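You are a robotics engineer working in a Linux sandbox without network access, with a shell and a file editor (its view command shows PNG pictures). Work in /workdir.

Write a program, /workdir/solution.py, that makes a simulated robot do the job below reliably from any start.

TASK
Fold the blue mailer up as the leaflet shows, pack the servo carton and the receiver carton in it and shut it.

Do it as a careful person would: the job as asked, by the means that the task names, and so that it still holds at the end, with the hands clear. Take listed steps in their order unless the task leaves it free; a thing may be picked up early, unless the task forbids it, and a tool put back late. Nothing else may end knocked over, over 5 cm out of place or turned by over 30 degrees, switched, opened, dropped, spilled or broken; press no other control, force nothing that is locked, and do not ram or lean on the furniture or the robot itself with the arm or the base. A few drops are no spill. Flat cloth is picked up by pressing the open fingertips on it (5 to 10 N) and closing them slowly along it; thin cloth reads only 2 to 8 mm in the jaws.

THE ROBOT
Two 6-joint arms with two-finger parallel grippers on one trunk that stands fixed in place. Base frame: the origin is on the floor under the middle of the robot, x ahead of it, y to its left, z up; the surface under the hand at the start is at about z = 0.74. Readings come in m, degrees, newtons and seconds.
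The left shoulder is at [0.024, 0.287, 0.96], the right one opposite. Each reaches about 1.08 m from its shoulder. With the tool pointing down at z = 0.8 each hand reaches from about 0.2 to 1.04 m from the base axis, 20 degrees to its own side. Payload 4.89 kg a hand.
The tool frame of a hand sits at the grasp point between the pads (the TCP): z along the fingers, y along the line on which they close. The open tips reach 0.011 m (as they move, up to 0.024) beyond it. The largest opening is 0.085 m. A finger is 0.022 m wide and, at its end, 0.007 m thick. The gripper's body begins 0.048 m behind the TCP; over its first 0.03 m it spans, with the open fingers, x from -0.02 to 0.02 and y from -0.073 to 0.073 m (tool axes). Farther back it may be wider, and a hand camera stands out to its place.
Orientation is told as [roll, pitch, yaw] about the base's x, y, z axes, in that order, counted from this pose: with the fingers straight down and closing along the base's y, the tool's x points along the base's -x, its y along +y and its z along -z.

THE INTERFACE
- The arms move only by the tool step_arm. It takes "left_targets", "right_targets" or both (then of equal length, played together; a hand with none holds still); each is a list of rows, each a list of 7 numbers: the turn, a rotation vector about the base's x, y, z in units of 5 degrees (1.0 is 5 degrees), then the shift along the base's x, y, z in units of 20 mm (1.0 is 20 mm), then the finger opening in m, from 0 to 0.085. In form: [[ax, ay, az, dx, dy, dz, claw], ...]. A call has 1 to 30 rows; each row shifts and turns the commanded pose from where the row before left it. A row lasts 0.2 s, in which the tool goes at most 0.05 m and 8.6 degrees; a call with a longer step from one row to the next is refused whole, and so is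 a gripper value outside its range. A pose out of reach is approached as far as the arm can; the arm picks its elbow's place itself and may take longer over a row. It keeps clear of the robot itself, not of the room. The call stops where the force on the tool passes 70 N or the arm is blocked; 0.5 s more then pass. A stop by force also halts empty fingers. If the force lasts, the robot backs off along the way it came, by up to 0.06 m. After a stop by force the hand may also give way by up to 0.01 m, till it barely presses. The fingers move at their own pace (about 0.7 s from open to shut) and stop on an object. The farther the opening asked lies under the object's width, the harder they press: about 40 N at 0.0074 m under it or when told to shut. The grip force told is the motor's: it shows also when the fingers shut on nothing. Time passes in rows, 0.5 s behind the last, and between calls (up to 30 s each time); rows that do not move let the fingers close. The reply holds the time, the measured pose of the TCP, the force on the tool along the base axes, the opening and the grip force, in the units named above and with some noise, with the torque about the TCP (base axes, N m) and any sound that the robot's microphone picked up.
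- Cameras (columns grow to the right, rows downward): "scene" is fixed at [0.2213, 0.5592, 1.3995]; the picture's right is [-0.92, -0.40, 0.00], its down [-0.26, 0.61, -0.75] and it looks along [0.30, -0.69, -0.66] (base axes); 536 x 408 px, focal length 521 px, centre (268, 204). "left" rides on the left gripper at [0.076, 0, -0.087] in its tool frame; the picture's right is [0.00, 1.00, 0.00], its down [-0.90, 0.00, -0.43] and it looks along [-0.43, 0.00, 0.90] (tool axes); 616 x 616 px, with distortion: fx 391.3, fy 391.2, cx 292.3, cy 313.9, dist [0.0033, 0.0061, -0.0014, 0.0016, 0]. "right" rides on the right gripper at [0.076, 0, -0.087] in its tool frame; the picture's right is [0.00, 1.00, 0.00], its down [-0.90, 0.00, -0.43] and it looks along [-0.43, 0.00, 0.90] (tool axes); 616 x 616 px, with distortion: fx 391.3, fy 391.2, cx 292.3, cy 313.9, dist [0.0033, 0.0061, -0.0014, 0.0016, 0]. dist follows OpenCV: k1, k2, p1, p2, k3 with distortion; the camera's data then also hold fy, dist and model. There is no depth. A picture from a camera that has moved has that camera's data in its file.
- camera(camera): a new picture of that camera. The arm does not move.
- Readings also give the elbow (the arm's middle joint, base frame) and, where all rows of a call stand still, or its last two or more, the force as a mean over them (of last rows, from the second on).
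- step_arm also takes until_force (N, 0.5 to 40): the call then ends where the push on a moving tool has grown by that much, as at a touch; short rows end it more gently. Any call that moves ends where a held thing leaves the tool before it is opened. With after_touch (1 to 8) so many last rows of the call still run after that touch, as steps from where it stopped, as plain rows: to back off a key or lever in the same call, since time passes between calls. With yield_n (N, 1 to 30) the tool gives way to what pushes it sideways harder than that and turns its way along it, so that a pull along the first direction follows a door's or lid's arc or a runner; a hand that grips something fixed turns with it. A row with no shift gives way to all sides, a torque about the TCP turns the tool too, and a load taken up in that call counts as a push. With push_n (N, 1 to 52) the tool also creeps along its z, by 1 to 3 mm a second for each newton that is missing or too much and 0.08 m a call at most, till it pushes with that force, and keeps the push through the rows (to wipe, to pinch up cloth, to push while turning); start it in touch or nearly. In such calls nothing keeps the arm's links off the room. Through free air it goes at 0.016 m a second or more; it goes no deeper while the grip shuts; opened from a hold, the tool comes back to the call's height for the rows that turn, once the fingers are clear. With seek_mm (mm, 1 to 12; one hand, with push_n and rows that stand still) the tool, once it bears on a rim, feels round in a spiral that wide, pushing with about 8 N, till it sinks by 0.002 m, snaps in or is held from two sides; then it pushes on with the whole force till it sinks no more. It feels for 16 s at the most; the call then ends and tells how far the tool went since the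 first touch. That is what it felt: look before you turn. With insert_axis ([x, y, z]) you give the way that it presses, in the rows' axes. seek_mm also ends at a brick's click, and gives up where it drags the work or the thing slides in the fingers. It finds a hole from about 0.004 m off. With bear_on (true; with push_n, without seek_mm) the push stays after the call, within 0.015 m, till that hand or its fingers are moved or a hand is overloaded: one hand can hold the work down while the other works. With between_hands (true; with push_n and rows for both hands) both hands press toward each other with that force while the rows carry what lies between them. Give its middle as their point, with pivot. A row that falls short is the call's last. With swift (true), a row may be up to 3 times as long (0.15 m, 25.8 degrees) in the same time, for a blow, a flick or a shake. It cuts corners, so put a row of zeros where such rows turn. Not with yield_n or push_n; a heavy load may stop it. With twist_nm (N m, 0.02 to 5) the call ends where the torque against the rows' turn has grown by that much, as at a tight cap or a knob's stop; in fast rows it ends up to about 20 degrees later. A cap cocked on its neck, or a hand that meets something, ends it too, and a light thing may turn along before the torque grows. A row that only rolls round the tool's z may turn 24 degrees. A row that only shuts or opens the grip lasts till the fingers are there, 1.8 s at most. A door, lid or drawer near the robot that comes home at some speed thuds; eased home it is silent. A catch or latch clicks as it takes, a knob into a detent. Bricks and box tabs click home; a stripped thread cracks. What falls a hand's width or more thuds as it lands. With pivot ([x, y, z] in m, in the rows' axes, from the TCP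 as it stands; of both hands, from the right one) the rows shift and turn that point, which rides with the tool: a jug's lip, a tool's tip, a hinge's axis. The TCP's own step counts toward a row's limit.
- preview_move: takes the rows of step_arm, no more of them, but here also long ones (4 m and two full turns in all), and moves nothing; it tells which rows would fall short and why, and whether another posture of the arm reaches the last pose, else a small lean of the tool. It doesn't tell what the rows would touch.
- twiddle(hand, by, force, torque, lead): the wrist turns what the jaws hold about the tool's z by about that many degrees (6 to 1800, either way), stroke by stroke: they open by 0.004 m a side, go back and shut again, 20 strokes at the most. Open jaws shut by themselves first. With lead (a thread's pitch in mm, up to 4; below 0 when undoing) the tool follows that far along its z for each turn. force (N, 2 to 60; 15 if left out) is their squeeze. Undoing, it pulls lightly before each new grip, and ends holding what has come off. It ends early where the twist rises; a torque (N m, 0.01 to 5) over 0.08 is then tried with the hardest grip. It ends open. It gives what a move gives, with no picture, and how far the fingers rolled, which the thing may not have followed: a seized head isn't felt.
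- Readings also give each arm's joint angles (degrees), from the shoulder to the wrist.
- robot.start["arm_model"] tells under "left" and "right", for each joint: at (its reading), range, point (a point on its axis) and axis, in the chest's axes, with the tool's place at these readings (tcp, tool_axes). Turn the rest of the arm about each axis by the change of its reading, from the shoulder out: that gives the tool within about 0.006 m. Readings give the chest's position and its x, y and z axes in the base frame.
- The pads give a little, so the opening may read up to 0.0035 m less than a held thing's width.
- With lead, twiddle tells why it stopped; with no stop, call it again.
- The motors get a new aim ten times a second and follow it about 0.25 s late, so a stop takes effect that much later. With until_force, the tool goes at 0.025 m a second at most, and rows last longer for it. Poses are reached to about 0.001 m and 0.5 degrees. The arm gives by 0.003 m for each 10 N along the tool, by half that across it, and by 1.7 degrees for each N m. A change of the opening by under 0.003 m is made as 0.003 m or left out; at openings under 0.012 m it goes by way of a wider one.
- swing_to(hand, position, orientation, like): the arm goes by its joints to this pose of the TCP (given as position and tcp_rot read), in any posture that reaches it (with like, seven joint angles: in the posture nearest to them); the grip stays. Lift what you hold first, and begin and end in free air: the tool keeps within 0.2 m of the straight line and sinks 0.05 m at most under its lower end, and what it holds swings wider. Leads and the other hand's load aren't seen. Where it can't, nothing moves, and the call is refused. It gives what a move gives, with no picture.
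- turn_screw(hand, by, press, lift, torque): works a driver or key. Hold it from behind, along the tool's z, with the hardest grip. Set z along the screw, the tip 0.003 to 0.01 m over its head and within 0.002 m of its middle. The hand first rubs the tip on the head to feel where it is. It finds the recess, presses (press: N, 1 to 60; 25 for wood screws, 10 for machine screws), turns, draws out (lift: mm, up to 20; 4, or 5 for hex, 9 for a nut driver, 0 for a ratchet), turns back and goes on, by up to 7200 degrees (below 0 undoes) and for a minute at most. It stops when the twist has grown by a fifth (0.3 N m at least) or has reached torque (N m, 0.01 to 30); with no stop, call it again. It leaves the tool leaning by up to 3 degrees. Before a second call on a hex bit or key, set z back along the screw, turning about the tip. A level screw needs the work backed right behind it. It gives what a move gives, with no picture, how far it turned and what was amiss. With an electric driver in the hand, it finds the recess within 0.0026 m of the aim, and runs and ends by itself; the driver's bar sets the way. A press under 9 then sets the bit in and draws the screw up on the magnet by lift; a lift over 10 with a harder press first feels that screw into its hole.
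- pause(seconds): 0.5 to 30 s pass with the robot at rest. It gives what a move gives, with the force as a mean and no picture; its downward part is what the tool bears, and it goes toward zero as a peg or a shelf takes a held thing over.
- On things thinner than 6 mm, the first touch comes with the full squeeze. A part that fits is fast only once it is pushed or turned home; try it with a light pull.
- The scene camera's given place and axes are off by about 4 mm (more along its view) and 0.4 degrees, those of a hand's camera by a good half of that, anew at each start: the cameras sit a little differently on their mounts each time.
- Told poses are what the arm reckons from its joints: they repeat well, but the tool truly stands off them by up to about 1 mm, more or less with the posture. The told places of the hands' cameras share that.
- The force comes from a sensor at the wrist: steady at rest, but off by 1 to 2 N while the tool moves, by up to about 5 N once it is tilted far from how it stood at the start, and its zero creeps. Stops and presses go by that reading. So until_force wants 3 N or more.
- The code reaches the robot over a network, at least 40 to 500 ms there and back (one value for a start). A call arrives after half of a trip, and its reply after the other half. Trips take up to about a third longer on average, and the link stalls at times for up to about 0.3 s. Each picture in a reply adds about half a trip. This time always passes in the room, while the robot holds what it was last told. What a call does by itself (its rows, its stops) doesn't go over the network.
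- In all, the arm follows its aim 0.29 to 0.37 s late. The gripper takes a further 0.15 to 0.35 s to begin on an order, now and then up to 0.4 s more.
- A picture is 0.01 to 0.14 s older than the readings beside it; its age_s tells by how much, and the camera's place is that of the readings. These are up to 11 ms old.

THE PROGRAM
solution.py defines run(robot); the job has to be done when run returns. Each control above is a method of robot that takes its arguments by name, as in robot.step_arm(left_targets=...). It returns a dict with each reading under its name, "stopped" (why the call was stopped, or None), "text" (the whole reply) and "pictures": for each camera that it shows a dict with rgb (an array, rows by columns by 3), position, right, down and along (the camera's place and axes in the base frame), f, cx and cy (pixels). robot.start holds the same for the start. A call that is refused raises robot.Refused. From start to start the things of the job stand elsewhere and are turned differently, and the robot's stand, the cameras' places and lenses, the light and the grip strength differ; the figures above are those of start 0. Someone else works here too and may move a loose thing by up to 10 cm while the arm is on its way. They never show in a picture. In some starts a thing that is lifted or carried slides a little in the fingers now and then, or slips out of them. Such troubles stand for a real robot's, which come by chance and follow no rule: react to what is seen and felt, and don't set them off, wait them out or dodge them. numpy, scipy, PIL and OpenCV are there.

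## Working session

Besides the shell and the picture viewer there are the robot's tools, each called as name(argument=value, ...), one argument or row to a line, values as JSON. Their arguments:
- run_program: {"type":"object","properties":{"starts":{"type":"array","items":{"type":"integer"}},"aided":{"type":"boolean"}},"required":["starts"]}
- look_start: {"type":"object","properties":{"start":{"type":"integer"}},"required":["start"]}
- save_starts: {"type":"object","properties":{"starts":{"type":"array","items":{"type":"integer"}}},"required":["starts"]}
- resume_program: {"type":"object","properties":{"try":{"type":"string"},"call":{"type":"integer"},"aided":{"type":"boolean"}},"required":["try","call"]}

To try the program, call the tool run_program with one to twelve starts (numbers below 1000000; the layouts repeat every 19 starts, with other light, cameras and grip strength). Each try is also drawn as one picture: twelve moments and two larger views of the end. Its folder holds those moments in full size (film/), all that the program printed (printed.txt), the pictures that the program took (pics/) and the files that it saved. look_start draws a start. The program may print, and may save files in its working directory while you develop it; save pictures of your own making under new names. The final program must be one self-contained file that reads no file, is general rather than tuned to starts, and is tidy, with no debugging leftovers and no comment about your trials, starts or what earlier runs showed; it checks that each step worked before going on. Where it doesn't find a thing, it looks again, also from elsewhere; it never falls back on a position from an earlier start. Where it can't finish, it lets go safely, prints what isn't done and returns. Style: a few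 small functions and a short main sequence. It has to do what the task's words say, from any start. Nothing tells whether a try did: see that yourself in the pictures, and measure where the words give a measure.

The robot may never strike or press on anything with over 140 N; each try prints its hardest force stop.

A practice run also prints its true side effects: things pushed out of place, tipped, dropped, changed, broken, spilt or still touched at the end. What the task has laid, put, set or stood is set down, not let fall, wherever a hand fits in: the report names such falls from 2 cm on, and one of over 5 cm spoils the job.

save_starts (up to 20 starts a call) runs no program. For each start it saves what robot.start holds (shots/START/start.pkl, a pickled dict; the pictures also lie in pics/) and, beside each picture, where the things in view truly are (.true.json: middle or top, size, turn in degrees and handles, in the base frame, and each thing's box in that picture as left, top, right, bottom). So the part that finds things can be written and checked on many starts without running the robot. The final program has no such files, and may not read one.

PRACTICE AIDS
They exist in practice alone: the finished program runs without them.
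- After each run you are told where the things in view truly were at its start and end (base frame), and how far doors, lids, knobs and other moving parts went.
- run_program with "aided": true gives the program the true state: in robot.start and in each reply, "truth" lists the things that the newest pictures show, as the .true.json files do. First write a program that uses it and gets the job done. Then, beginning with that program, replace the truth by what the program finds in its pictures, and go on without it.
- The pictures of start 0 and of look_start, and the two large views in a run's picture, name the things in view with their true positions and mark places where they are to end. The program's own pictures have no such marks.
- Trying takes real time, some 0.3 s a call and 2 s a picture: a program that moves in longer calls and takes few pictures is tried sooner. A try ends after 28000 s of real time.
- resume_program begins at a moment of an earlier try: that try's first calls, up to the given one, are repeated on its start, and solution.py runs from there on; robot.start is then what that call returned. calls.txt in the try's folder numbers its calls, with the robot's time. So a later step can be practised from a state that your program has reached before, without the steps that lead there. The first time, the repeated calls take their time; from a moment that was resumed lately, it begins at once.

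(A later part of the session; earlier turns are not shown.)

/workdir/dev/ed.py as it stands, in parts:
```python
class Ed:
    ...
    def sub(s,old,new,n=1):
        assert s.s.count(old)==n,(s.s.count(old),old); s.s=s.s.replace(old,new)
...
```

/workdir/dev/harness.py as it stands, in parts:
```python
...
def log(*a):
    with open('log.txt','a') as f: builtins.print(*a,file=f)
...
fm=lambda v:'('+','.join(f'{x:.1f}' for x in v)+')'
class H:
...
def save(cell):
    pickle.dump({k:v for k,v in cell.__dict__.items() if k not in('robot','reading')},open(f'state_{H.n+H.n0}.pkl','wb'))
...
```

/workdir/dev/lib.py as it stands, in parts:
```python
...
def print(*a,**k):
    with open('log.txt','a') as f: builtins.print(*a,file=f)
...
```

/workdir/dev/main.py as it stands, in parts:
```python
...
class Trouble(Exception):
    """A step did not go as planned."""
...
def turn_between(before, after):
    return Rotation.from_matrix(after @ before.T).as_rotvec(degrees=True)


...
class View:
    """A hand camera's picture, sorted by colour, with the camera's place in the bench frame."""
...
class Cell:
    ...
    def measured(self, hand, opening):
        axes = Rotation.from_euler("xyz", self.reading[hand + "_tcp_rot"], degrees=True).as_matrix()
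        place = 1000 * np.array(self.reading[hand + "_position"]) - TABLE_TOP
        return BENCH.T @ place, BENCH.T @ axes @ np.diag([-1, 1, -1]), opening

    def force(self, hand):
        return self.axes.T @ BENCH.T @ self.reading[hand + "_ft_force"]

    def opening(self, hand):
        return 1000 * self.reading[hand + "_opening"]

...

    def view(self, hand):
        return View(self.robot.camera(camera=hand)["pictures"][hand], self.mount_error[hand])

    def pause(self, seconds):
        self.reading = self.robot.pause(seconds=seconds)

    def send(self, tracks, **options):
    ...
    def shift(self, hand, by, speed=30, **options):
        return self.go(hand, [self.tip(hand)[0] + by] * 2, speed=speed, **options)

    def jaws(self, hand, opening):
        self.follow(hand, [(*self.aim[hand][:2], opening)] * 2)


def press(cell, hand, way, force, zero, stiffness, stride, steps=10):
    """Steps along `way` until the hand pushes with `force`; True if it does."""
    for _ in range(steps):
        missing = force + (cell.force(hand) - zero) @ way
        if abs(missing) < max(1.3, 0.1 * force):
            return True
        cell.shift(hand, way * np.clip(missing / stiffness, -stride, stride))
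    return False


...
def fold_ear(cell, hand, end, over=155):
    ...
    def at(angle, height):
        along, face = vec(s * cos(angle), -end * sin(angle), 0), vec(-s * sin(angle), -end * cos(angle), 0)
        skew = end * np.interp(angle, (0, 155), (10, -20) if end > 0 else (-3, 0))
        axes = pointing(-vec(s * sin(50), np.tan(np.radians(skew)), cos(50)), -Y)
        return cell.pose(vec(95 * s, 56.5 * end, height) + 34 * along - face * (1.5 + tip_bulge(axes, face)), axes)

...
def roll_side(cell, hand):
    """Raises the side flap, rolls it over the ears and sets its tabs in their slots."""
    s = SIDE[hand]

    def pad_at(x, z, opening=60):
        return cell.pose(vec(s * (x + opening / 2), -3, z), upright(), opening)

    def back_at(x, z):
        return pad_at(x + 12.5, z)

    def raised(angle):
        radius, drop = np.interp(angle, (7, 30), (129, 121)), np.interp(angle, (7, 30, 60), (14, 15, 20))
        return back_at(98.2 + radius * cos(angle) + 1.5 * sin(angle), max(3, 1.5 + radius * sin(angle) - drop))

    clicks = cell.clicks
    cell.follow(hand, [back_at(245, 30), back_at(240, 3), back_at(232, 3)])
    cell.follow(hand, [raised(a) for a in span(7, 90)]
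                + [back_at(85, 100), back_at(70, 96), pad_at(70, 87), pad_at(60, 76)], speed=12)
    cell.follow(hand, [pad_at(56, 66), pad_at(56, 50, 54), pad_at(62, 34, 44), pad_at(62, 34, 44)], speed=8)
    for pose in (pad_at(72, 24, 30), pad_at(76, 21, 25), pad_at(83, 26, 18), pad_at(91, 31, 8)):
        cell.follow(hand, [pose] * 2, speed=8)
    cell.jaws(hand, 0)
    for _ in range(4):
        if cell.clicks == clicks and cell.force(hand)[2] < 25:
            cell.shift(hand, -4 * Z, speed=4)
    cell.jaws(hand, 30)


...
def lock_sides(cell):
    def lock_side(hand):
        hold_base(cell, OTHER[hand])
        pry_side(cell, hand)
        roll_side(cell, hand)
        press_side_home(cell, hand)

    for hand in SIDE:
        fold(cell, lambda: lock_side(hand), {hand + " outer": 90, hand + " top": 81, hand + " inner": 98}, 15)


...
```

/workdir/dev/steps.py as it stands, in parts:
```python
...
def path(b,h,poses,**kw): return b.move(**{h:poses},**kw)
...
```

```bash
cd /workdir; cat dev/harness.py; cat dev/sum.sh; cat dev/ed.py; cat solution.py; ls runs | tail -12
```

```text
"""dev wrapper: logs, saves views with truth, optionally steers by truth"""
import sys,pickle,traceback,builtins,time,json
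import numpy as np
import main as M
np.set_printoptions(suppress=True,precision=1)
def log(*a):
    with open('log.txt','a') as f: builtins.print(*a,file=f)
NAMES={'front wall':'front','back wall':'back','lid':'lid','tuck flap':'tuck'}
for s in ('left','right'):
    for k,v in {'front ear':'front ear','back ear':'back ear','outer wall':'outer','wall top':'top','inner wall':'inner','lid wing':'wing'}.items(): NAMES[s+' '+k]=s+' '+v
short=lambda n:(n[0].upper()+''.join(w[0] for w in n.split()[1:]) if ' ' in n else n)
fm=lambda v:'('+','.join(f'{x:.1f}' for x in v)+')'
class H:
    truth={}; cartons={}; fresh=set(); n=0; steer=False; verbose=(); views=[]; cell=None; t=0; tilt=0
def note(r):
    H.t=r.get('time_s',H.t); t=r.get('truth') or []
    if isinstance(t,dict): t=t['things']
    for x in t:
        n=x['name']
        if n=='blue mailer':
            H.truth.update(x=-x['centre'][1]*1000,y=x['centre'][0]*1000,yaw=M.wrap(x['yaw']+90)); H.tilt=x['tilt']; H.fresh|={'x','y','yaw'}
        elif n[12:] in NAMES: H.truth[NAMES[n[12:]]]=x['now']; H.fresh.add(NAMES[n[12:]])
        elif n in M.CARTONS: H.cartons[n]=(-x['centre'][1]*1000,x['centre'][0]*1000,x['centre'][2]*1000-740,M.wrap(2*x['yaw'])/2,x['tilt'])
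    P={'front wall':(0,-56.5),'back wall':(0,56.5),'left outer wall':(-98.2,0),'right outer wall':(98.2,0)}
    a=[];b=[]
    for x in t:
        n=x['name'][12:]
        if x['name']=='blue mailer': a.append((0,0)); b.append((-x['centre'][1]*1000,x['centre'][0]*1000))
        if n in P: a.append(P[n]); b.append((-x['pivot'][1]*1000,x['pivot'][0]*1000))
        if n.endswith('wall top') and abs(H.truth.get(n.split()[0]+' outer',9))<2: a.append((161.3*M.SIDE[n.split()[0]],0)); b.append((-x['pivot'][1]*1000,x['pivot'][0]*1000))
    if len(a)>=4 and H.tilt<1:
        a=np.array(a)@[1,1j]; b=np.array(b)@[1,1j]; q=np.sum((b-b.mean())*np.conj(a-a.mean())); q/=abs(q); c=b.mean()-q*a.mean()
        H.truth.update(x=c.real,y=c.imag,yaw=np.degrees(np.angle(q)))
def state(m,only=None): return ' '.join(f'{short(k)}={v:.0f}' for k,v in m.items() if k not in('x','y','yaw') and abs(v)>1.4 and (only is None or k in only))
class Proxy:
    def __init__(s,robot): s.r=robot; s.start=robot.start; s.Refused=robot.Refused; note(robot.start)
    def __getattr__(s,name):
        def call(**kw):
            if name!='camera': H.fresh=set()
            r=getattr(s.r,name)(**kw); H.n+=1; note(r)
            extra=[l[:200] for l in r['text'].split('\n') if not l.startswith(('time_s','left_','right_','chest')) and not any(k in l for k in ('joints allow','changed by as much','stops so far','hardest press'))]
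            fr=[f.name for f in traceback.extract_stack() if f.filename.endswith('main.py') and f.name not in('send','move','follow','go','shift','jaws','run','attempt','<lambda>','<listcomp>')]
            if name!='camera' and extra: log(f'   #{H.n}','>'.join(fr[-2:]),extra)
            if name=='camera':
                p=dict(r['pictures'][kw['camera']]); p['rgb']=M.cv2.imencode('.png',np.asarray(p['rgb'],np.uint8))[1]
                H.views.append(dict(hand=kw['camera'],n=H.n,who='>'.join(fr),truth=dict(H.truth),fresh=set(H.fresh),cartons=dict(H.cartons),pic=p))
            elif any(v in fr for v in H.verbose) and fr[-1] not in ('look','withdraw'):
                c=H.cell; old=c.reading; c.reading=r; out=''
                for h in M.SIDE:
                    if h+'_targets' in kw or name=='pause':
                        p,R,_=c.measured(h,0); out+=f" {h[0]}{fm(c.axes.T@(p+R[:,2]*M.tip_length(c.opening(h))-c.origin))} F{fm(c.force(h))} o{c.opening(h):.1f} g{r[h+'_finger_force']:.0f}"
                    elif np.linalg.norm(c.force(h))>2: out+=f" [{h[0]} F{fm(c.force(h))}]"
                c.reading=old; log(f' #{H.n} {fr[-1]}{out}',state(H.truth,H.fresh))
            return r
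        return call
def patch():
    look0=M.look; fit0=M.fit; agree0=M.agreement; mc0=M.measure_carton
    def agreement(views,solids):
        H.agree=agree0(views,solids); return 1 if H.steer and len(solids)>1 else H.agree
    M.agreement=agreement
    def look(cell,hands=M.SIDE,expected=None,**kw):
        t0=time.process_time(); views=look0(cell,hands,expected,**kw); m=cell.mailer; T=H.truth
        who=[f.name for f in traceback.extract_stack() if f.filename.endswith('main.py') and f.name not in('worked','attempt','fold','look_while_held','<lambda>')][-1]
        if 'x' in T: err=f"err({m['x']-T['x']:.1f},{m['y']-T['y']:.1f},{M.wrap(m['yaw']-T['yaw']):.1f}) "+' '.join(f"{short(k)}{m[k]-T.get(k,0):+.0f}" for k in m if k not in('x','y','yaw') and (k in (expected or ()) or k in('front','back')))+' | '+state(T,[*(expected or ()),'front','back'])
        else: err=state(m)
        log(f"#{H.n} t{H.t:.0f} look[{''.join(h[0] for h in hands)}] {who} ({m['x']:.0f},{m['y']:.0f},{m['yaw']:.0f}) a{H.agree:.2f} cpu{time.process_time()-t0:.0f}",err)
        if H.steer: cell.mailer.update(T); cell.work_on(cell.mailer)
        save(cell); return views
    M.look=look
    def measure_carton(view,name):
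        t0=time.process_time(); c=mc0(view,name); T=H.cartons.get(name)
        if c is None: log(f'#{H.n} {name} not measured',T)
        elif T: log(f"#{H.n} {name} {c['size']} a{H.agree:.2f} cpu{time.process_time()-t0:.0f} err({c['x']-T[0]:.1f},{c['y']-T[1]:.1f},{M.wrap(2*(c['yaw']-T[3]))/2:.0f}) true{fm(T)}")
        else: log(f"#{H.n} {name} {c['size']} a{H.agree:.2f} ({c['x']:.0f},{c['y']:.0f},{c['yaw']:.0f})")
        return c
    M.measure_carton=measure_carton
    init0=M.Cell.__init__
    def init(s,r): init0(s,r); H.cell=s
    M.Cell.__init__=init
    tinit=M.Trouble.__init__
    def trouble(s,*a): log(f'!! #{H.n} Trouble',*a,'in',traceback.extract_stack()[-2].name); tinit(s,*a)
    M.Trouble.__init__=trouble
def save(cell):
    pickle.dump({k:v for k,v in cell.__dict__.items() if k not in('robot','reading')},open(f'state_{H.n+H.n0}.pkl','wb'))
def run(robot,steer=False,verbose=(),steps=None,resume=None):
    H.steer=steer; H.verbose=verbose; H.n0=0; patch(); robot=Proxy(robot); t0=time.time()
    try:
        if steps is None: M.run(robot)
        else:
            cell=M.Cell(robot)
            if steps=='all': steps=[f.__name__ for f in M.STEPS.values()]
            if resume:
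                cell.__dict__.update(pickle.load(open(resume,'rb'))); H.n=int(resume.split('_')[-1][:-4])
            for s in steps:
                (getattr(M,s) if isinstance(s,str) else s)(cell); save(cell)
                log(f'== #{H.n} t{H.t:.0f} real{time.time()-t0:.0f} done',s if isinstance(s,str) else '')
                if s=='shut': log('END',state(H.truth))
                if s=='take_stock': log('edges',cell.near_edge,cell.far_edge,fm(cell.mailer.values()),*map(fm,cell.cartons.values()),*map(fm,cell.mount_error.values()))
    except Exception as e: log('EXC',repr(e)[:200],[(f.name,f.lineno) for f in traceback.extract_tb(e.__traceback__)][1:])
    pickle.dump(H.views,open('views.pkl','wb'))
#!/bin/bash
for r in /workdir/runs/$1*; do echo "## $(basename $r)"; grep -E "Trouble|EXC|^   #" $r/log.txt | grep -v "heard: click, click'\]" | sed 's/; the commanded pose is now the measured one//; s/(the readings are from after the stop)//' | cut -c1-170 | head -${2:-8}; grep -E "END" $r/log.txt | cut -c1-160; grep -o "err([^)]*)" <(grep "look\[" $r/log.txt) | tr -d 'er()' | awk -F, '{for(i=1;i<=3;i++){a=$i<0?-$i:$i; if(a>m[i])m[i]=a}} END{print "looks",NR,"max err",m[1],m[2],m[3]}'; done
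class Ed:
    def __init__(s,f='/workdir/dev/main.py'): s.f=f; s.s=open(f).read()
    def sub(s,old,new,n=1):
        assert s.s.count(old)==n,(s.s.count(old),old); s.s=s.s.replace(old,new)
    def block(s,start,end,new):
        i=s.s.index(start); j=s.s.index(end,i) if end else len(s.s); s.s=s.s[:i]+new+s.s[j:]
    def save(s): open(s.f,'w').write(s.s)
import sys; sys.path.insert(0,'/workdir/dev')
import harness
def run(robot):
    harness.run(robot,steer=False,verbose=('close_lid','grab_front_wall','press_side_home','roll_side'),steps='all')
047_start0
048_start0
048_start12
048_start13
048_start3
048_start4
048_start6
049_start13
049_start4
050_start0
050_start3
050_start6
```

```bash
cd /workdir; ls runs/050_start3 | head -30; head -c 1500 runs/050_start3/calls.txt; grep -n "stopped\|commanded" runs/050_start3/calls.txt | cut -c1-330 | head -20; grep -n "look\[\|==\|!!" runs/050_start6/log.txt | cut -c1-150 | head -50
```

```text
calls.txt
film
film.png
log.txt
pics
printed.txt
solution.py
state_114.pkl
state_122.pkl
state_135.pkl
state_142.pkl
state_153.pkl
state_161.pkl
state_176.pkl
state_184.pkl
state_199.pkl
state_207.pkl
state_21.pkl
state_254.pkl
state_262.pkl
state_313.pkl
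state_321.pkl
state_368.pkl
state_386.pkl
state_404.pkl
state_411.pkl
state_425.pkl
state_432.pkl
state_444.pkl
state_451.pkl
1 2.9 s step_arm
2 3.0 s camera
3 3.1 s camera
4 5.9 s step_arm
5 5.9 s camera
6 6.1 s camera
7 8.2 s step_arm
8 11.1 s step_arm
9 11.2 s camera
10 16.2 s step_arm
11 16.2 s camera
12 22.6 s step_arm
13 22.7 s camera
14 26.1 s step_arm
15 29.0 s step_arm
16 29.0 s camera
17 34.0 s step_arm
18 34.1 s camera
19 40.5 s step_arm
20 40.5 s camera
21 43.9 s step_arm
22 49.4 s step_arm
23 49.4 s camera
24 51.7 s step_arm
25 51.8 s camera
26 53.4 s step_arm
27 55.3 s step_arm
28 56.8 s step_arm
29 58.2 s step_arm
30 60.7 s step_arm
31 62.7 s step_arm
32 64.2 s step_arm
33 66.3 s step_arm
34 68.0 s step_arm
35 68.1 s camera
36 70.5 s step_arm
37 70.6 s camera
38 73.0 s step_arm
39 75.2 s step_arm
40 75.2 s camera
41 78.3 s step_arm
42 78.4 s camera
43 80.6 s step_arm
44 80.6 s camera
45 82.2 s step_arm
46 83.9 s step_arm
47 85.7 s step_arm
48 87.0 s step_arm
49 89.9 s step_arm
50 92.2 s step_arm
51 93.8 s step_arm
52 95.9 s step_arm
53 98.3 s step_arm
54 98.3 s camera
55 100.6 s step_arm
56 100.6 s camera
57 103.6 s step_arm
58 104.7 s step_arm
59 106.8 s step_arm
60 106.9 s camera
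61 107.1 s camera
62 109.2 s step_arm
63 112.5 s step_arm
64 116.2 s step_arm
65 118.1 s step_arm
66 119.3 s step_arm
67 121.3 s step_arm
68 123.4 s step_arm
69 123.5 s camera
70 125.3 s step_arm
71 127.6 s step_arm
72 129.6 s step_arm
73 130.9 s step_arm
74 132.2 s step_arm
75 133.3 s step_arm
76 134.4 s step_arm
77 138.0 s step_arm
78 139.7 s step_arm
79 141.0 s step_arm
80 142.3 s step_arm
81 143.7 s ste1:== #21 t44 real25 done take_stock
11:== #55 t100 real51 done clear_bench
12:#60 t106 look[lr] raise_walls (-50,428,-4) a1.00 cpu0 err(-0.1,-0.8,-0.1)  | 
18:#68 t122 look[r] grab_front_wall (-49,428,-4) a0.99 cpu0 err(0.8,-1.1,0.1)  | 
39:#94 t170 look[l] tip_base (-1,351,-1) a0.99 cpu0 err(-1.2,0.0,-0.6) front+5 | back=3 front=86
40:#113 t220 look[lr] raise_walls (1,423,0) a1.00 cpu1 err(-0.4,-0.3,0.1) front-0 back+1 | back=39 front=48
41:#120 t233 look[r] hold_side_flap (4,423,-0) a0.99 cpu0 err(2.1,-0.0,-0.3) front+0 back+4 | back=39 front=48
42:#133 t281 look[lr] raise_walls (1,423,-0) a0.99 cpu1 err(-0.2,0.1,-0.0) front-0 back+1 | back=94 front=48
43:#140 t294 look[r] hold_side_flap (3,422,-0) a0.99 cpu0 err(1.1,-0.8,0.1) front+0 back+1 | back=94 front=47
44:#151 t331 look[lr] raise_walls (0,427,1) a0.99 cpu1 err(-0.0,-0.2,-0.1) front+7 back+1 | back=93 front=90
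45:== #151 t331 real203 done raise_walls
46:#159 t348 look[l] hold_base (-4,430,2) a0.99 cpu0 err(0.0,-0.9,-0.8) front+11 back+1 | back=91 front=86
48:!! #165 Trouble a pose is out of reach in move
49:#171 t381 look[lr] fold_ears (-4,430,3) a0.99 cpu1 err(0.1,-1.2,0.1) front+13 back-1 Lbe+1 Lfe+21 | back=84 Lbe=87 Lfe=-21 front=85
50:!! #173 Trouble something is in the way of the holding hand in hold_down
51:#179 t399 look[lr] fold_ears (-4,430,3) a0.99 cpu1 err(-0.0,-0.9,0.2) front+6 back-1 Lbe+1 Lfe+21 | back=84 Lbe=87 Lfe=-21 front=85
52:#186 t414 look[l] hold_base (-5,429,2) a0.99 cpu0 err(-0.6,-2.0,-0.7) front+22 back-0 | back=84 front=85
54:!! #192 Trouble a pose is out of reach in move
55:#198 t446 look[lr] fold_ears (-4,430,3) a0.99 cpu1 err(-0.2,-0.7,0.2) front+7 back-1 Lbe+3 Lfe+21 | back=82 Lbe=87 Lfe=-21 front=85
56:!! #200 Trouble something is in the way of the holding hand in hold_down
57:#206 t464 look[lr] fold_ears (-4,430,3) a0.99 cpu1 err(-0.0,-0.7,0.2) front+7 back-1 Lbe+1 Lfe+21 | back=82 Lbe=87 Lfe=-21 front=85
58:!! #206 Trouble something is in the way of the holding hand in attempt
```

```bash
cd /workdir; cat dev/dry.py; grep -rh "commanded" runs/04*/log.txt runs/050*/log.txt | sed 's/^ *#[0-9]* //' | sed 's/[0-9.]\+/N/g' | sort | uniq -c | sort -rn | cut -c1-330 | head -12
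```

```text
import re,numpy as np,main as M
from harness import log
class Fake(M.Cell):
    def __init__(s,robot,y,yaw):
        super().__init__(robot); s.mailer={'x':0,'y':y,'yaw':yaw,'front':49,'back':42,'tuck':52,'lid':0}; s.work_on(s.mailer); s.home=dict(s.aim); s.rec=[]
        s.reading=dict(s.reading,text='click')
    def move(s,paths,speed=30,resumes=0,**o):
        for h,t in s.tracks(paths,60).items(): s.rec+=[(h,p) for p in t]; s.aim[h]=t[-1]
    def pause(s,t): pass
def check(robot,name,f,y,yaw=0):
    c=Fake(robot,y,yaw)
    for h in M.SIDE: c.aim[h]=M.stand_by(c,h)
    f(c); out=[]
    for h in M.SIDE:
        P=[p for hh,p in c.rec if hh==h]
        if not P: continue
        P=[M.stand_by(c,h)]+[P[i] for i in np.linspace(0,len(P)-1,min(29,len(P))).astype(int)]
        rows=[[float(v) for v in (*M.BENCH@M.turn_between(a[1],b[1])/5,*M.BENCH@(b[0]-a[0])/20,0.05)] for a,b in zip([c.home[h]]+P,P)]
        try: t=robot.preview_move(**{h+'_targets':rows})['text']
        except Exception as e: t='EXC '+str(e)[:100]
        if 'short' in t and 'row' in t or 'EXC' in t:
            k=re.search(r'row (\d+)',t); p=P[int(k[1])-1][0]-M.middle(c.mailer) if k else ''
            out.append(f"{h[0]} {p} {' '.join(t.split())[:150]}")
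    return out

def run(robot):
    for kw in (dict(S0=10,OFF=30),dict(S0=10,OFF=8),dict(S0=0,OFF=8),dict(S0=-8,OFF=8),dict(S0=0,OFF=8,TILT=42),dict(S0=0,OFF=8,TILT=56)):
        out=[]
        for yaw in (0,-5):
            lo,hi=380,600; why=''
            while hi-lo>7:
                y=(lo+hi)/2; r=check(robot,'',lambda c:M.fold_ear(c,'right',-1,**kw),y,yaw)
                if r: lo=y; why=r[0][:26]
                else: hi=y
            out.append((int(hi),why))
        log(kw,out)
      1 mainNTrouble: stopped in row N (right hand): the force on the tool passed its limit at N N (the readings are from after the stop); the commanded pose is now the measured one
      1 lock_sides>roll_side ['stopped in row N (right hand): the force on the tool passed its limit at N N (the readings are from after the stop); the commanded pose is now the measured one']
      1 lock_sides>roll_side ['stopped in row N (left hand): the force on the tool passed its limit at N N (the readings are from after the stop); the commanded pose is now the measured one']
      1 lock_side>roll_side ['stopped in row N (left hand): the held thing left the tool; the commanded pose is now the measured one']
      1 lock_side>roll_side ['stopped in row N (left hand): the force on the tool passed its limit at N N (the readings are from after the stop); the commanded pose is now the measured one']
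      1 lock_side>roll_side ['heard: click, click', 'stopped in row N (right hand): the held thing left the tool; the commanded pose is now the measured one']
      1 carry>carry_carton ['stopped in row N (left hand): the held thing left the tool; the commanded pose is now the measured one']
      1 !! #N Trouble stopped in row N (right hand): the force on the tool passed its limit at N N (the readings are from after the stop); the commanded pose is now the measured one in move
      1 !! #N Trouble stopped in row N (left hand): the held thing left the tool; the commanded pose is now the measured one in move
```

```bash
cd /workdir; grep -v "^ #" runs/050_start3/log.txt | cut -c1-210 | head -60
```

```text
== #21 t44 real24 done take_stock
edges 310.0 775.0 (-76.8,493.5,-136.4) (-315.5,551.2,0.0) (312.5,387.1,0.0) (2.3,-0.6,2.2,-2.3,1.6,1.8) (3.1,-1.5,-0.6,-0.8,3.2,-1.2)
#23 servo carton (36, 58, 18) a0.96 cpu0 err(-0.4,-0.1,0) true(-320.0,555.0,9.0,-14.0,0.0)
#25 servo carton (36, 58, 18) a0.95 cpu0 err(-0.8,-0.5,-0) true(-320.0,555.0,9.0,-14.0,0.0)
#35 servo carton (36, 58, 18) a0.95 cpu0 err(-0.3,0.9,0) true(-445.0,589.0,9.0,0.0,0.0)
#37 servo carton (36, 58, 18) a0.95 cpu0 err(-0.8,0.1,-0) true(-445.0,589.0,9.0,0.0,0.0)
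#40 receiver carton (34, 52, 17) a0.98 cpu0 err(-0.4,0.3,1) true(308.0,386.0,8.0,-56.0,0.0)
#42 receiver carton (34, 52, 17) a0.98 cpu0 err(-0.7,0.0,-1) true(373.0,356.0,8.0,-70.0,0.0)
#44 receiver carton (34, 52, 17) a0.98 cpu0 err(-1.2,0.1,0) true(373.0,356.0,8.0,-70.0,0.0)
#54 receiver carton (34, 52, 17) a0.97 cpu0 err(-0.1,-0.1,-0) true(440.0,386.0,8.0,0.0,0.0)
#56 receiver carton (34, 52, 17) a0.98 cpu0 err(-0.4,-0.5,-1) true(440.0,386.0,8.0,0.0,0.0)
== #57 t104 real52 done clear_bench
#62 t109 look[lr] raise_walls (-77,493,-136) a0.99 cpu0 err(-0.1,-0.6,0.0)  | 
#70 t125 look[l] grab_front_wall (-77,493,-136) a1.00 cpu0 err(0.0,-1.1,-0.1)  | 
#94 t173 look[r] tip_base (-1,417,-0) a0.97 cpu0 err(0.4,0.5,-0.2) front+3 | front=88
#114 t224 look[lr] raise_walls (-0,488,0) a1.00 cpu1 err(0.9,0.2,-0.1) front+0 back+1 | front=49 back=40
#122 t240 look[r] hold_side_flap (0,489,0) a0.99 cpu0 err(1.0,0.7,-0.3) front+0 back+0 | front=49 back=40
#135 t287 look[lr] raise_walls (-1,488,0) a0.99 cpu1 err(0.3,0.0,-0.1) front+0 back+1 | front=49 back=92
#142 t302 look[r] hold_side_flap (-0,489,0) a0.99 cpu0 err(0.6,0.5,-0.1) front+0 back+2 | front=49 back=92
#153 t339 look[lr] raise_walls (-2,492,1) a0.99 cpu1 err(0.1,0.5,-0.1) front+12 back+1 | front=89 back=92
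== #153 t339 real201 done raise_walls
#161 t356 look[l] hold_base (-4,492,2) a0.97 cpu0 err(2.4,-1.8,-0.6) front+26 back-4 | front=89 back=90
#176 t406 look[lr] fold_ears (-6,495,3) a0.99 cpu1 err(-0.2,0.2,0.1) front+13 back-1 Lbe+2 Lfe+4 | front=84 Lfe=88 Lbe=88 back=84
#184 t422 look[r] hold_base (-6,495,3) a0.99 cpu0 err(-0.0,0.6,-0.1) front+29 back+0 | front=84 back=84
#199 t471 look[lr] fold_ears (-6,495,3) a0.99 cpu1 err(-0.5,-0.4,-0.1) front+14 back-1 Rbe-1 Rfe+2 | front=84 Rfe=86 Rbe=85 back=83
== #199 t471 real269 done fold_ears
#207 t488 look[l] hold_base (-7,494,3) a0.98 cpu0 err(-0.4,-1.9,-0.4) front+14 back-2 | front=84 back=83
!! #248 Trouble the side wall does not bear the press in press_side_home
#254 t569 look[lr] lock_sides (-8,497,3) a0.99 cpu1 err(0.0,0.0,0.2) front+24 back-1 Lo+2 Lt-6 Li+2 | front=85 Li=3 Lt=11 back=83
#262 t585 look[l] hold_base (-8,495,2) a0.99 cpu0 err(-0.2,-1.8,-0.4) front+24 back-1 | front=85 back=83
   #303 lock_side>press_side_home ['heard: click, click']
#313 t673 look[lr] lock_sides (-10,497,3) a0.99 cpu1 err(-0.2,-0.1,-0.2) front+24 back-1 Lo+1 Lt-12 Li+12 | front=88 Li=86 Lt=93 Lo=90 back=88
#321 t689 look[r] hold_base (-10,499,3) a0.99 cpu0 err(0.1,1.0,-0.2) front+24 back+1 | front=88 back=88
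   #354 lock_side>roll_side ['heard: click, click']
!! #362 Trouble the side wall does not bear the press in press_side_home
#368 t770 look[lr] lock_sides (-10,500,3) a0.98 cpu1 err(-0.6,1.2,-0.4) front+19 back-0 Ro-0 Rt-12 Ri+12 | front=89 Ro=90 Rt=93 Ri=86 back=89
== #368 t770 real423 done lock_sides
#370 servo carton (36, 58, 18) a0.95 cpu0 err(-0.7,1.0,-0) true(-445.0,589.0,9.0,0.0,0.0)
#372 servo carton (36, 58, 18) a0.95 cpu0 err(-0.8,0.0,0) true(-445.0,589.0,9.0,0.0,0.0)
#386 t802 look[lr] packed (-9,500,2) a0.97 cpu0 err(-0.3,0.9,-0.5) front+18 back-0 | front=89 back=89
#388 receiver carton (34, 52, 17) a0.97 cpu0 err(-0.0,0.1,-0) true(440.0,386.0,8.0,0.0,0.0)
#390 receiver carton (34, 52, 17) a0.98 cpu0 err(-0.2,-0.4,0) true(440.0,386.0,8.0,0.0,0.0)
#404 t834 look[lr] packed (-10,500,3) a0.95 cpu0 err(-0.6,0.8,-0.5) front+19 back-1 | front=89 back=89
== #404 t834 real450 done pack_cartons
#411 t846 look[r] hold_side_wall (-10,501,2) a0.96 cpu0 err(-0.8,1.7,-0.4) front+15 back+1 | front=89 back=89
#425 t881 look[lr] fold_lid_flaps (-9,500,2) a0.96 cpu1 err(-0.3,0.9,0.4) front+11 back+0 tuck-3 | front=90 tuck=52 back=89
#432 t892 look[l] hold_side_wall (-9,500,2) a0.96 cpu0 err(0.3,0.6,-0.3) front+11 back-0 | front=90 back=89
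#444 t924 look[lr] fold_lid_flaps (-10,500,3) a0.95 cpu1 err(0.1,1.2,0.6) front+9 back+0 Lw+1 | front=90 Lw=94 back=89
#451 t936 look[r] hold_side_wall (-10,502,3) a0.95 cpu0 err(-1.0,1.2,-0.2) front+8 back+0 | front=90 back=89
#463 t967 look[lr] fold_lid_flaps (-9,500,3) a0.95 cpu1 err(-0.1,0.4,-0.5) front+10 back+0 Rw+0 | front=90 back=89 Rw=94
== #463 t967 real533 done fold_lid_flaps
#477 t1012 look[lr] shut (-9,496,3) a0.99 cpu1 err(-0.2,0.3,-0.4) front+10 back+1 tuck+2 lid-1 | front=89 tuck=88 lid=91 back=91
== #477 t1012 real555 done shut
END front=89 Rfe=90 Li=89 Lfe=90 Lt=91 Lbe=90 Ro=90 Lw=94 Lo=90 Rt=92 Ri=88 tuck=88 lid=91 Rbe=90 back=91 Rw=94
```

```bash
cd /workdir; grep "^ #" runs/050_start3/log.txt | cut -c1-150 | sed -n '1,34p'; grep "^ #" runs/050_start0/log.txt | cut -c1-120 | sed -n '1,6p'
```

```text
 #63 hold_down r(-14.2,5.1,79.7) F(0.1,0.0,0.3) o0.0 g30 
 #64 hold_down r(-14.5,5.5,14.0) F(0.5,0.4,0.3) o0.0 g30 
 #65 hold_down r(-14.4,5.2,5.6) F(3.2,4.5,28.6) o0.0 g30 
 #66 press r(-14.4,5.2,5.6) F(4.6,6.9,48.3) o0.0 g31 
 #68 mailer_views l(185.0,-52.2,320.0) F(1.3,-0.3,-0.6) o85.1 g0 [r F(3.7,6.7,48.6)] 
 #71 grab_front_wall l(34.5,-80.1,119.2) F(0.0,0.0,-0.6) o85.1 g0 [r F(4.2,6.4,48.3)] 
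 #72 meet_edge l(34.7,-81.7,7.8) F(0.6,-0.1,-0.7) o85.1 g0 [r F(3.8,6.3,48.4)] 
 #73 meet_edge l(34.4,-82.2,2.0) F(0.3,0.6,1.4) o85.1 g0 [r F(3.7,6.3,48.3)] 
 #74 meet_edge l(34.9,-77.3,2.0) F(0.3,-2.0,1.1) o85.1 g0 [r F(3.7,6.2,48.4)] 
 #75 press l(34.8,-76.9,2.1) F(1.3,-9.8,0.3) o85.5 g1 [r F(3.5,6.2,48.7)] 
 #76 press l(34.8,-76.9,2.1) F(1.2,-9.9,0.1) o85.5 g0 [r F(3.6,6.5,48.7)] 
 #77 grab_front_wall l(34.6,-71.0,27.9) F(0.2,-9.8,-1.1) o85.5 g0 [r F(3.5,6.6,48.5)] front=24
 #78 grab_front_wall l(35.1,-82.8,27.8) F(0.1,-0.1,-0.1) o85.1 g0 [r F(3.5,6.1,48.4)] front=6
 #79 meet_edge l(35.2,-82.2,7.7) F(0.0,-0.6,-0.2) o85.1 g0 [r F(3.2,6.1,48.4)] front=6
 #80 meet_edge l(35.0,-82.5,2.1) F(0.4,-0.1,1.0) o85.1 g0 [r F(3.3,5.7,48.7)] front=6
 #81 meet_edge l(34.9,-77.5,2.0) F(1.2,-0.8,1.4) o85.1 g0 [r F(3.5,5.6,48.2)] front=6
 #82 press l(34.5,-76.3,2.0) F(1.7,-6.3,0.4) o85.1 g0 [r F(3.3,6.0,48.5)] front=6
 #83 press l(34.5,-76.2,2.2) F(2.0,-9.2,0.2) o85.5 g0 [r F(3.1,6.2,48.5)] front=6
 #84 press l(34.6,-76.1,2.5) F(0.8,-11.7,0.5) o85.5 g0 [r F(3.3,6.2,48.6)] front=7
 #85 grab_front_wall l(34.9,-43.5,53.9) F(-0.8,-4.3,-1.5) o85.1 g0 [r F(3.1,5.6,48.4)] front=63
 #86 grab_front_wall l(35.0,-42.2,54.3) F(-1.3,-3.6,-1.6) o85.1 g0 [r F(3.2,6.1,48.4)] front=65
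 #87 grab_front_wall l(35.0,-31.4,32.8) F(-0.3,-4.1,1.8) o85.1 g0 [r F(3.1,5.6,48.4)] front=75
 #88 grab_front_wall l(35.2,-57.2,31.3) F(-3.3,-2.3,-0.6) o2.7 g33 [r F(3.3,5.5,48.3)] front=90
 #230 roll_side l(-277.6,-1.6,3.1) F(-1.2,0.5,0.5) o60.4 g0 [r F(1.0,-4.5,33.6)] front=84 Rfe=86 Li=3 Lfe=88 Lt=12 Lbe=88 Rbe=85 back=83
 #231 roll_side l(-93.1,-1.9,76.3) F(-1.3,-0.4,0.0) o60.4 g0 [r F(0.5,-3.4,32.9)] front=84 Rfe=86 Lfe=88 Lt=12 Lbe=88 Rbe=85 back=83
 #232 roll_side l(-87.3,-2.1,34.8) F(-0.8,-0.4,0.4) o44.1 g0 [r F(0.5,-3.4,32.3)] front=84 Rfe=86 Li=3 Lfe=88 Lt=12 Lbe=88 Rbe=85 back=83
 #233 roll_side l(-90.3,-1.5,24.3) F(-1.1,0.4,0.8) o30.0 g0 [r F(0.4,-3.4,32.5)] front=84 Rfe=86 Li=3 Lfe=88 Lt=12 Lbe=88 Rbe=85 back=83
 #234 roll_side l(-91.7,-1.3,21.5) F(-0.7,0.7,0.4) o25.1 g0 [r F(0.2,-3.3,32.2)] front=84 Rfe=86 Li=3 Lfe=88 Lt=12 Lbe=88 Rbe=85 back=83
 #235 roll_side l(-95.4,-1.6,26.6) F(-0.3,0.2,-0.8) o17.9 g0 [r F(0.3,-3.6,32.6)] front=84 Rfe=86 Li=3 Lfe=88 Lt=12 Lbe=88 Rbe=85 back=83
 #236 roll_side l(-99.0,-1.8,31.5) F(-0.3,0.0,-0.4) o8.0 g0 [r F(0.4,-3.1,32.6)] front=84 Rfe=86 Li=3 Lfe=88 Lt=12 Lbe=88 Rbe=85 back=83
 #237 roll_side l(-97.3,-2.1,31.9) F(1.9,-0.1,0.0) o3.0 g33 [r F(0.4,-3.3,32.5)] front=84 Rfe=86 Li=3 Lfe=87 Lt=12 Lbe=88 Rbe=85 back=83
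 #238 roll_side l(-97.3,-1.7,31.4) F(2.2,-2.1,7.6) o3.0 g33 [r F(0.0,-3.1,32.1)] front=85 Rfe=86 Li=3 Lfe=87 Lt=12 Lbe=88 Rbe=85 back=83
 #239 roll_side l(-97.2,-1.7,31.1) F(1.3,-2.4,17.8) o3.0 g33 [r F(0.2,-2.8,32.0)] front=85 Rfe=86 Li=3 Lfe=87 Lt=12 Lbe=88 Rbe=85 back=83
 #240 roll_side l(-96.7,-1.4,30.8) F(0.3,-4.7,27.7) o3.0 g32 [r F(-0.1,-2.4,31.3)] front=85 Rfe=86 Li=3 Lfe=88 Lt=12 Lbe=88 Rbe=85 back=84
 #61 hold_down r(-14.9,5.4,79.4) F(-2.5,-0.5,0.9) o0.0 g30 
 #62 hold_down r(-15.2,5.5,14.0) F(-2.5,-0.6,1.0) o0.0 g30 
 #63 hold_down r(-15.0,5.1,5.9) F(3.6,1.7,36.0) o0.0 g30 
 #64 press r(-15.1,5.2,5.8) F(6.5,1.9,51.3) o0.0 g30 
 #66 mailer_views l(149.8,-120.8,319.9) F(1.7,0.5,0.0) o85.3 g0 [r F(6.0,1.4,51.7)] 
 #69 grab_front_wall l(35.0,-80.2,119.9) F(0.4,-0.2,0.1) o85.3 g0 [r F(6.0,1.6,51.8)] 
```

```bash
cd /workdir/dev; cp main.py main_c5.py; cat > /tmp/e.py <<'EOF'
from ed import Ed
e=Ed()
e.sub('''    def view(self, hand):
        return View(self.robot.camera(camera=hand)["pictures"][hand], self.mount_error[hand])
''','''    def view(self, hand):
        """A picture from a hand that rests in free air; its aim is taken afresh there."""
        self.reading = self.robot.camera(camera=hand)
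        self.aim[hand] = self.measured(hand, self.aim[hand][2])
        return View(self.reading["pictures"][hand], self.mount_error[hand])
''')
e.sub('''    for _ in range(steps):
        missing = force + (cell.force(hand) - zero) @ way
        if abs(missing) < max(1.3, 0.1 * force):
            return True
        cell.shift(hand, way * np.clip(missing / stiffness, -stride, stride))
    return False
''','''    while True:
        missing = force + (cell.force(hand) - zero) @ way
        if abs(missing) < max(1.3, 0.1 * force) or not steps:
            return missing < 0.25 * force
        cell.shift(hand, way * np.clip(missing / stiffness, -stride, stride))
        steps -= 1
''')
e.sub("stiffness, stride, steps=10):","stiffness, stride, steps):")
e.sub("(10, -20) if end > 0 else (-3, 0))","(10, -20) if end > 0 else (-9, 0))")
e.sub('''    cell.jaws(hand, 0)
    for _ in range(4):
        if cell.clicks''','''    cell.jaws(hand, 0)
    if cell.opening(hand) < 6:
        raise Trouble("the side flap is not in the fingers")
    for _ in range(4):
        if cell.clicks''')
e.sub('hand + " top": 81, hand + " inner": 98}','hand + " top": 90, hand + " inner": 90}')
e.save()
e=Ed('/workdir/dev/harness.py')
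e.sub('''            if name=='camera':
''','''            if name!='camera':
                other=[l[:260] for l in r['text'].split('\\n') if not l.startswith(('time_s','left_','right_','chest'))]
                if other:
                    with open('texts.txt','a') as f: builtins.print(H.n,fr[-1:],other,file=f)
            if name=='camera':
                c=H.cell; old=c.reading; c.reading=r; h=kw['camera']; p,R,_=c.measured(h,0); c.reading=old
                d=p-c.aim[h][0]; da=np.linalg.norm(M.turn_between(R,c.aim[h][1]))
                if np.linalg.norm(d)>1.5 or da>0.7: log(f' ~#{H.n} {h} aim off',fm(d),f'{da:.1f}')
''')
e.save()
EOF
python3 /tmp/e.py; grep -n "roll_side" /workdir/runs/050_start0/log.txt | grep -o "o[0-9.]* g[0-9]*" | tr '\n' ' '; nproc; free -g | head -2
cat > /workdir/solution.py <<'EOF'
import sys; sys.path.insert(0,'/workdir/dev')
import harness
def run(robot):
    harness.run(robot,steer=False,verbose=('close_lid','grab_front_wall','press_side_home','roll_side','fold_ear'),steps='all')
EOF
```

```text
o60.1 g0 o60.8 g0 o44.3 g0 o30.7 g1 o25.1 g2 o18.9 g2 o18.3 g1 o0.0 g29 o9.3 g12 o9.3 g35 o9.3 g34 o9.3 g35 o9.3 g35 o9.3 g35 o30.1 g0 o60.5 g0 o61.1 g0 o44.0 g0 o30.1 g1 o25.1 g1 o20.1 g7 o9.3 g7 o9.3 g7 o9.3 g7 o9.3 g40 o9.3 g39 o9.3 g40 o30.1 g0 2
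               total        used        free      shared  buff/cache   available
Mem:               3           0           3           0           0           3Traceback (most recent call last):
  File "/tmp/e.py", line 1, in <module>
    from ed import Ed
ModuleNotFoundError: No module named 'ed'
```

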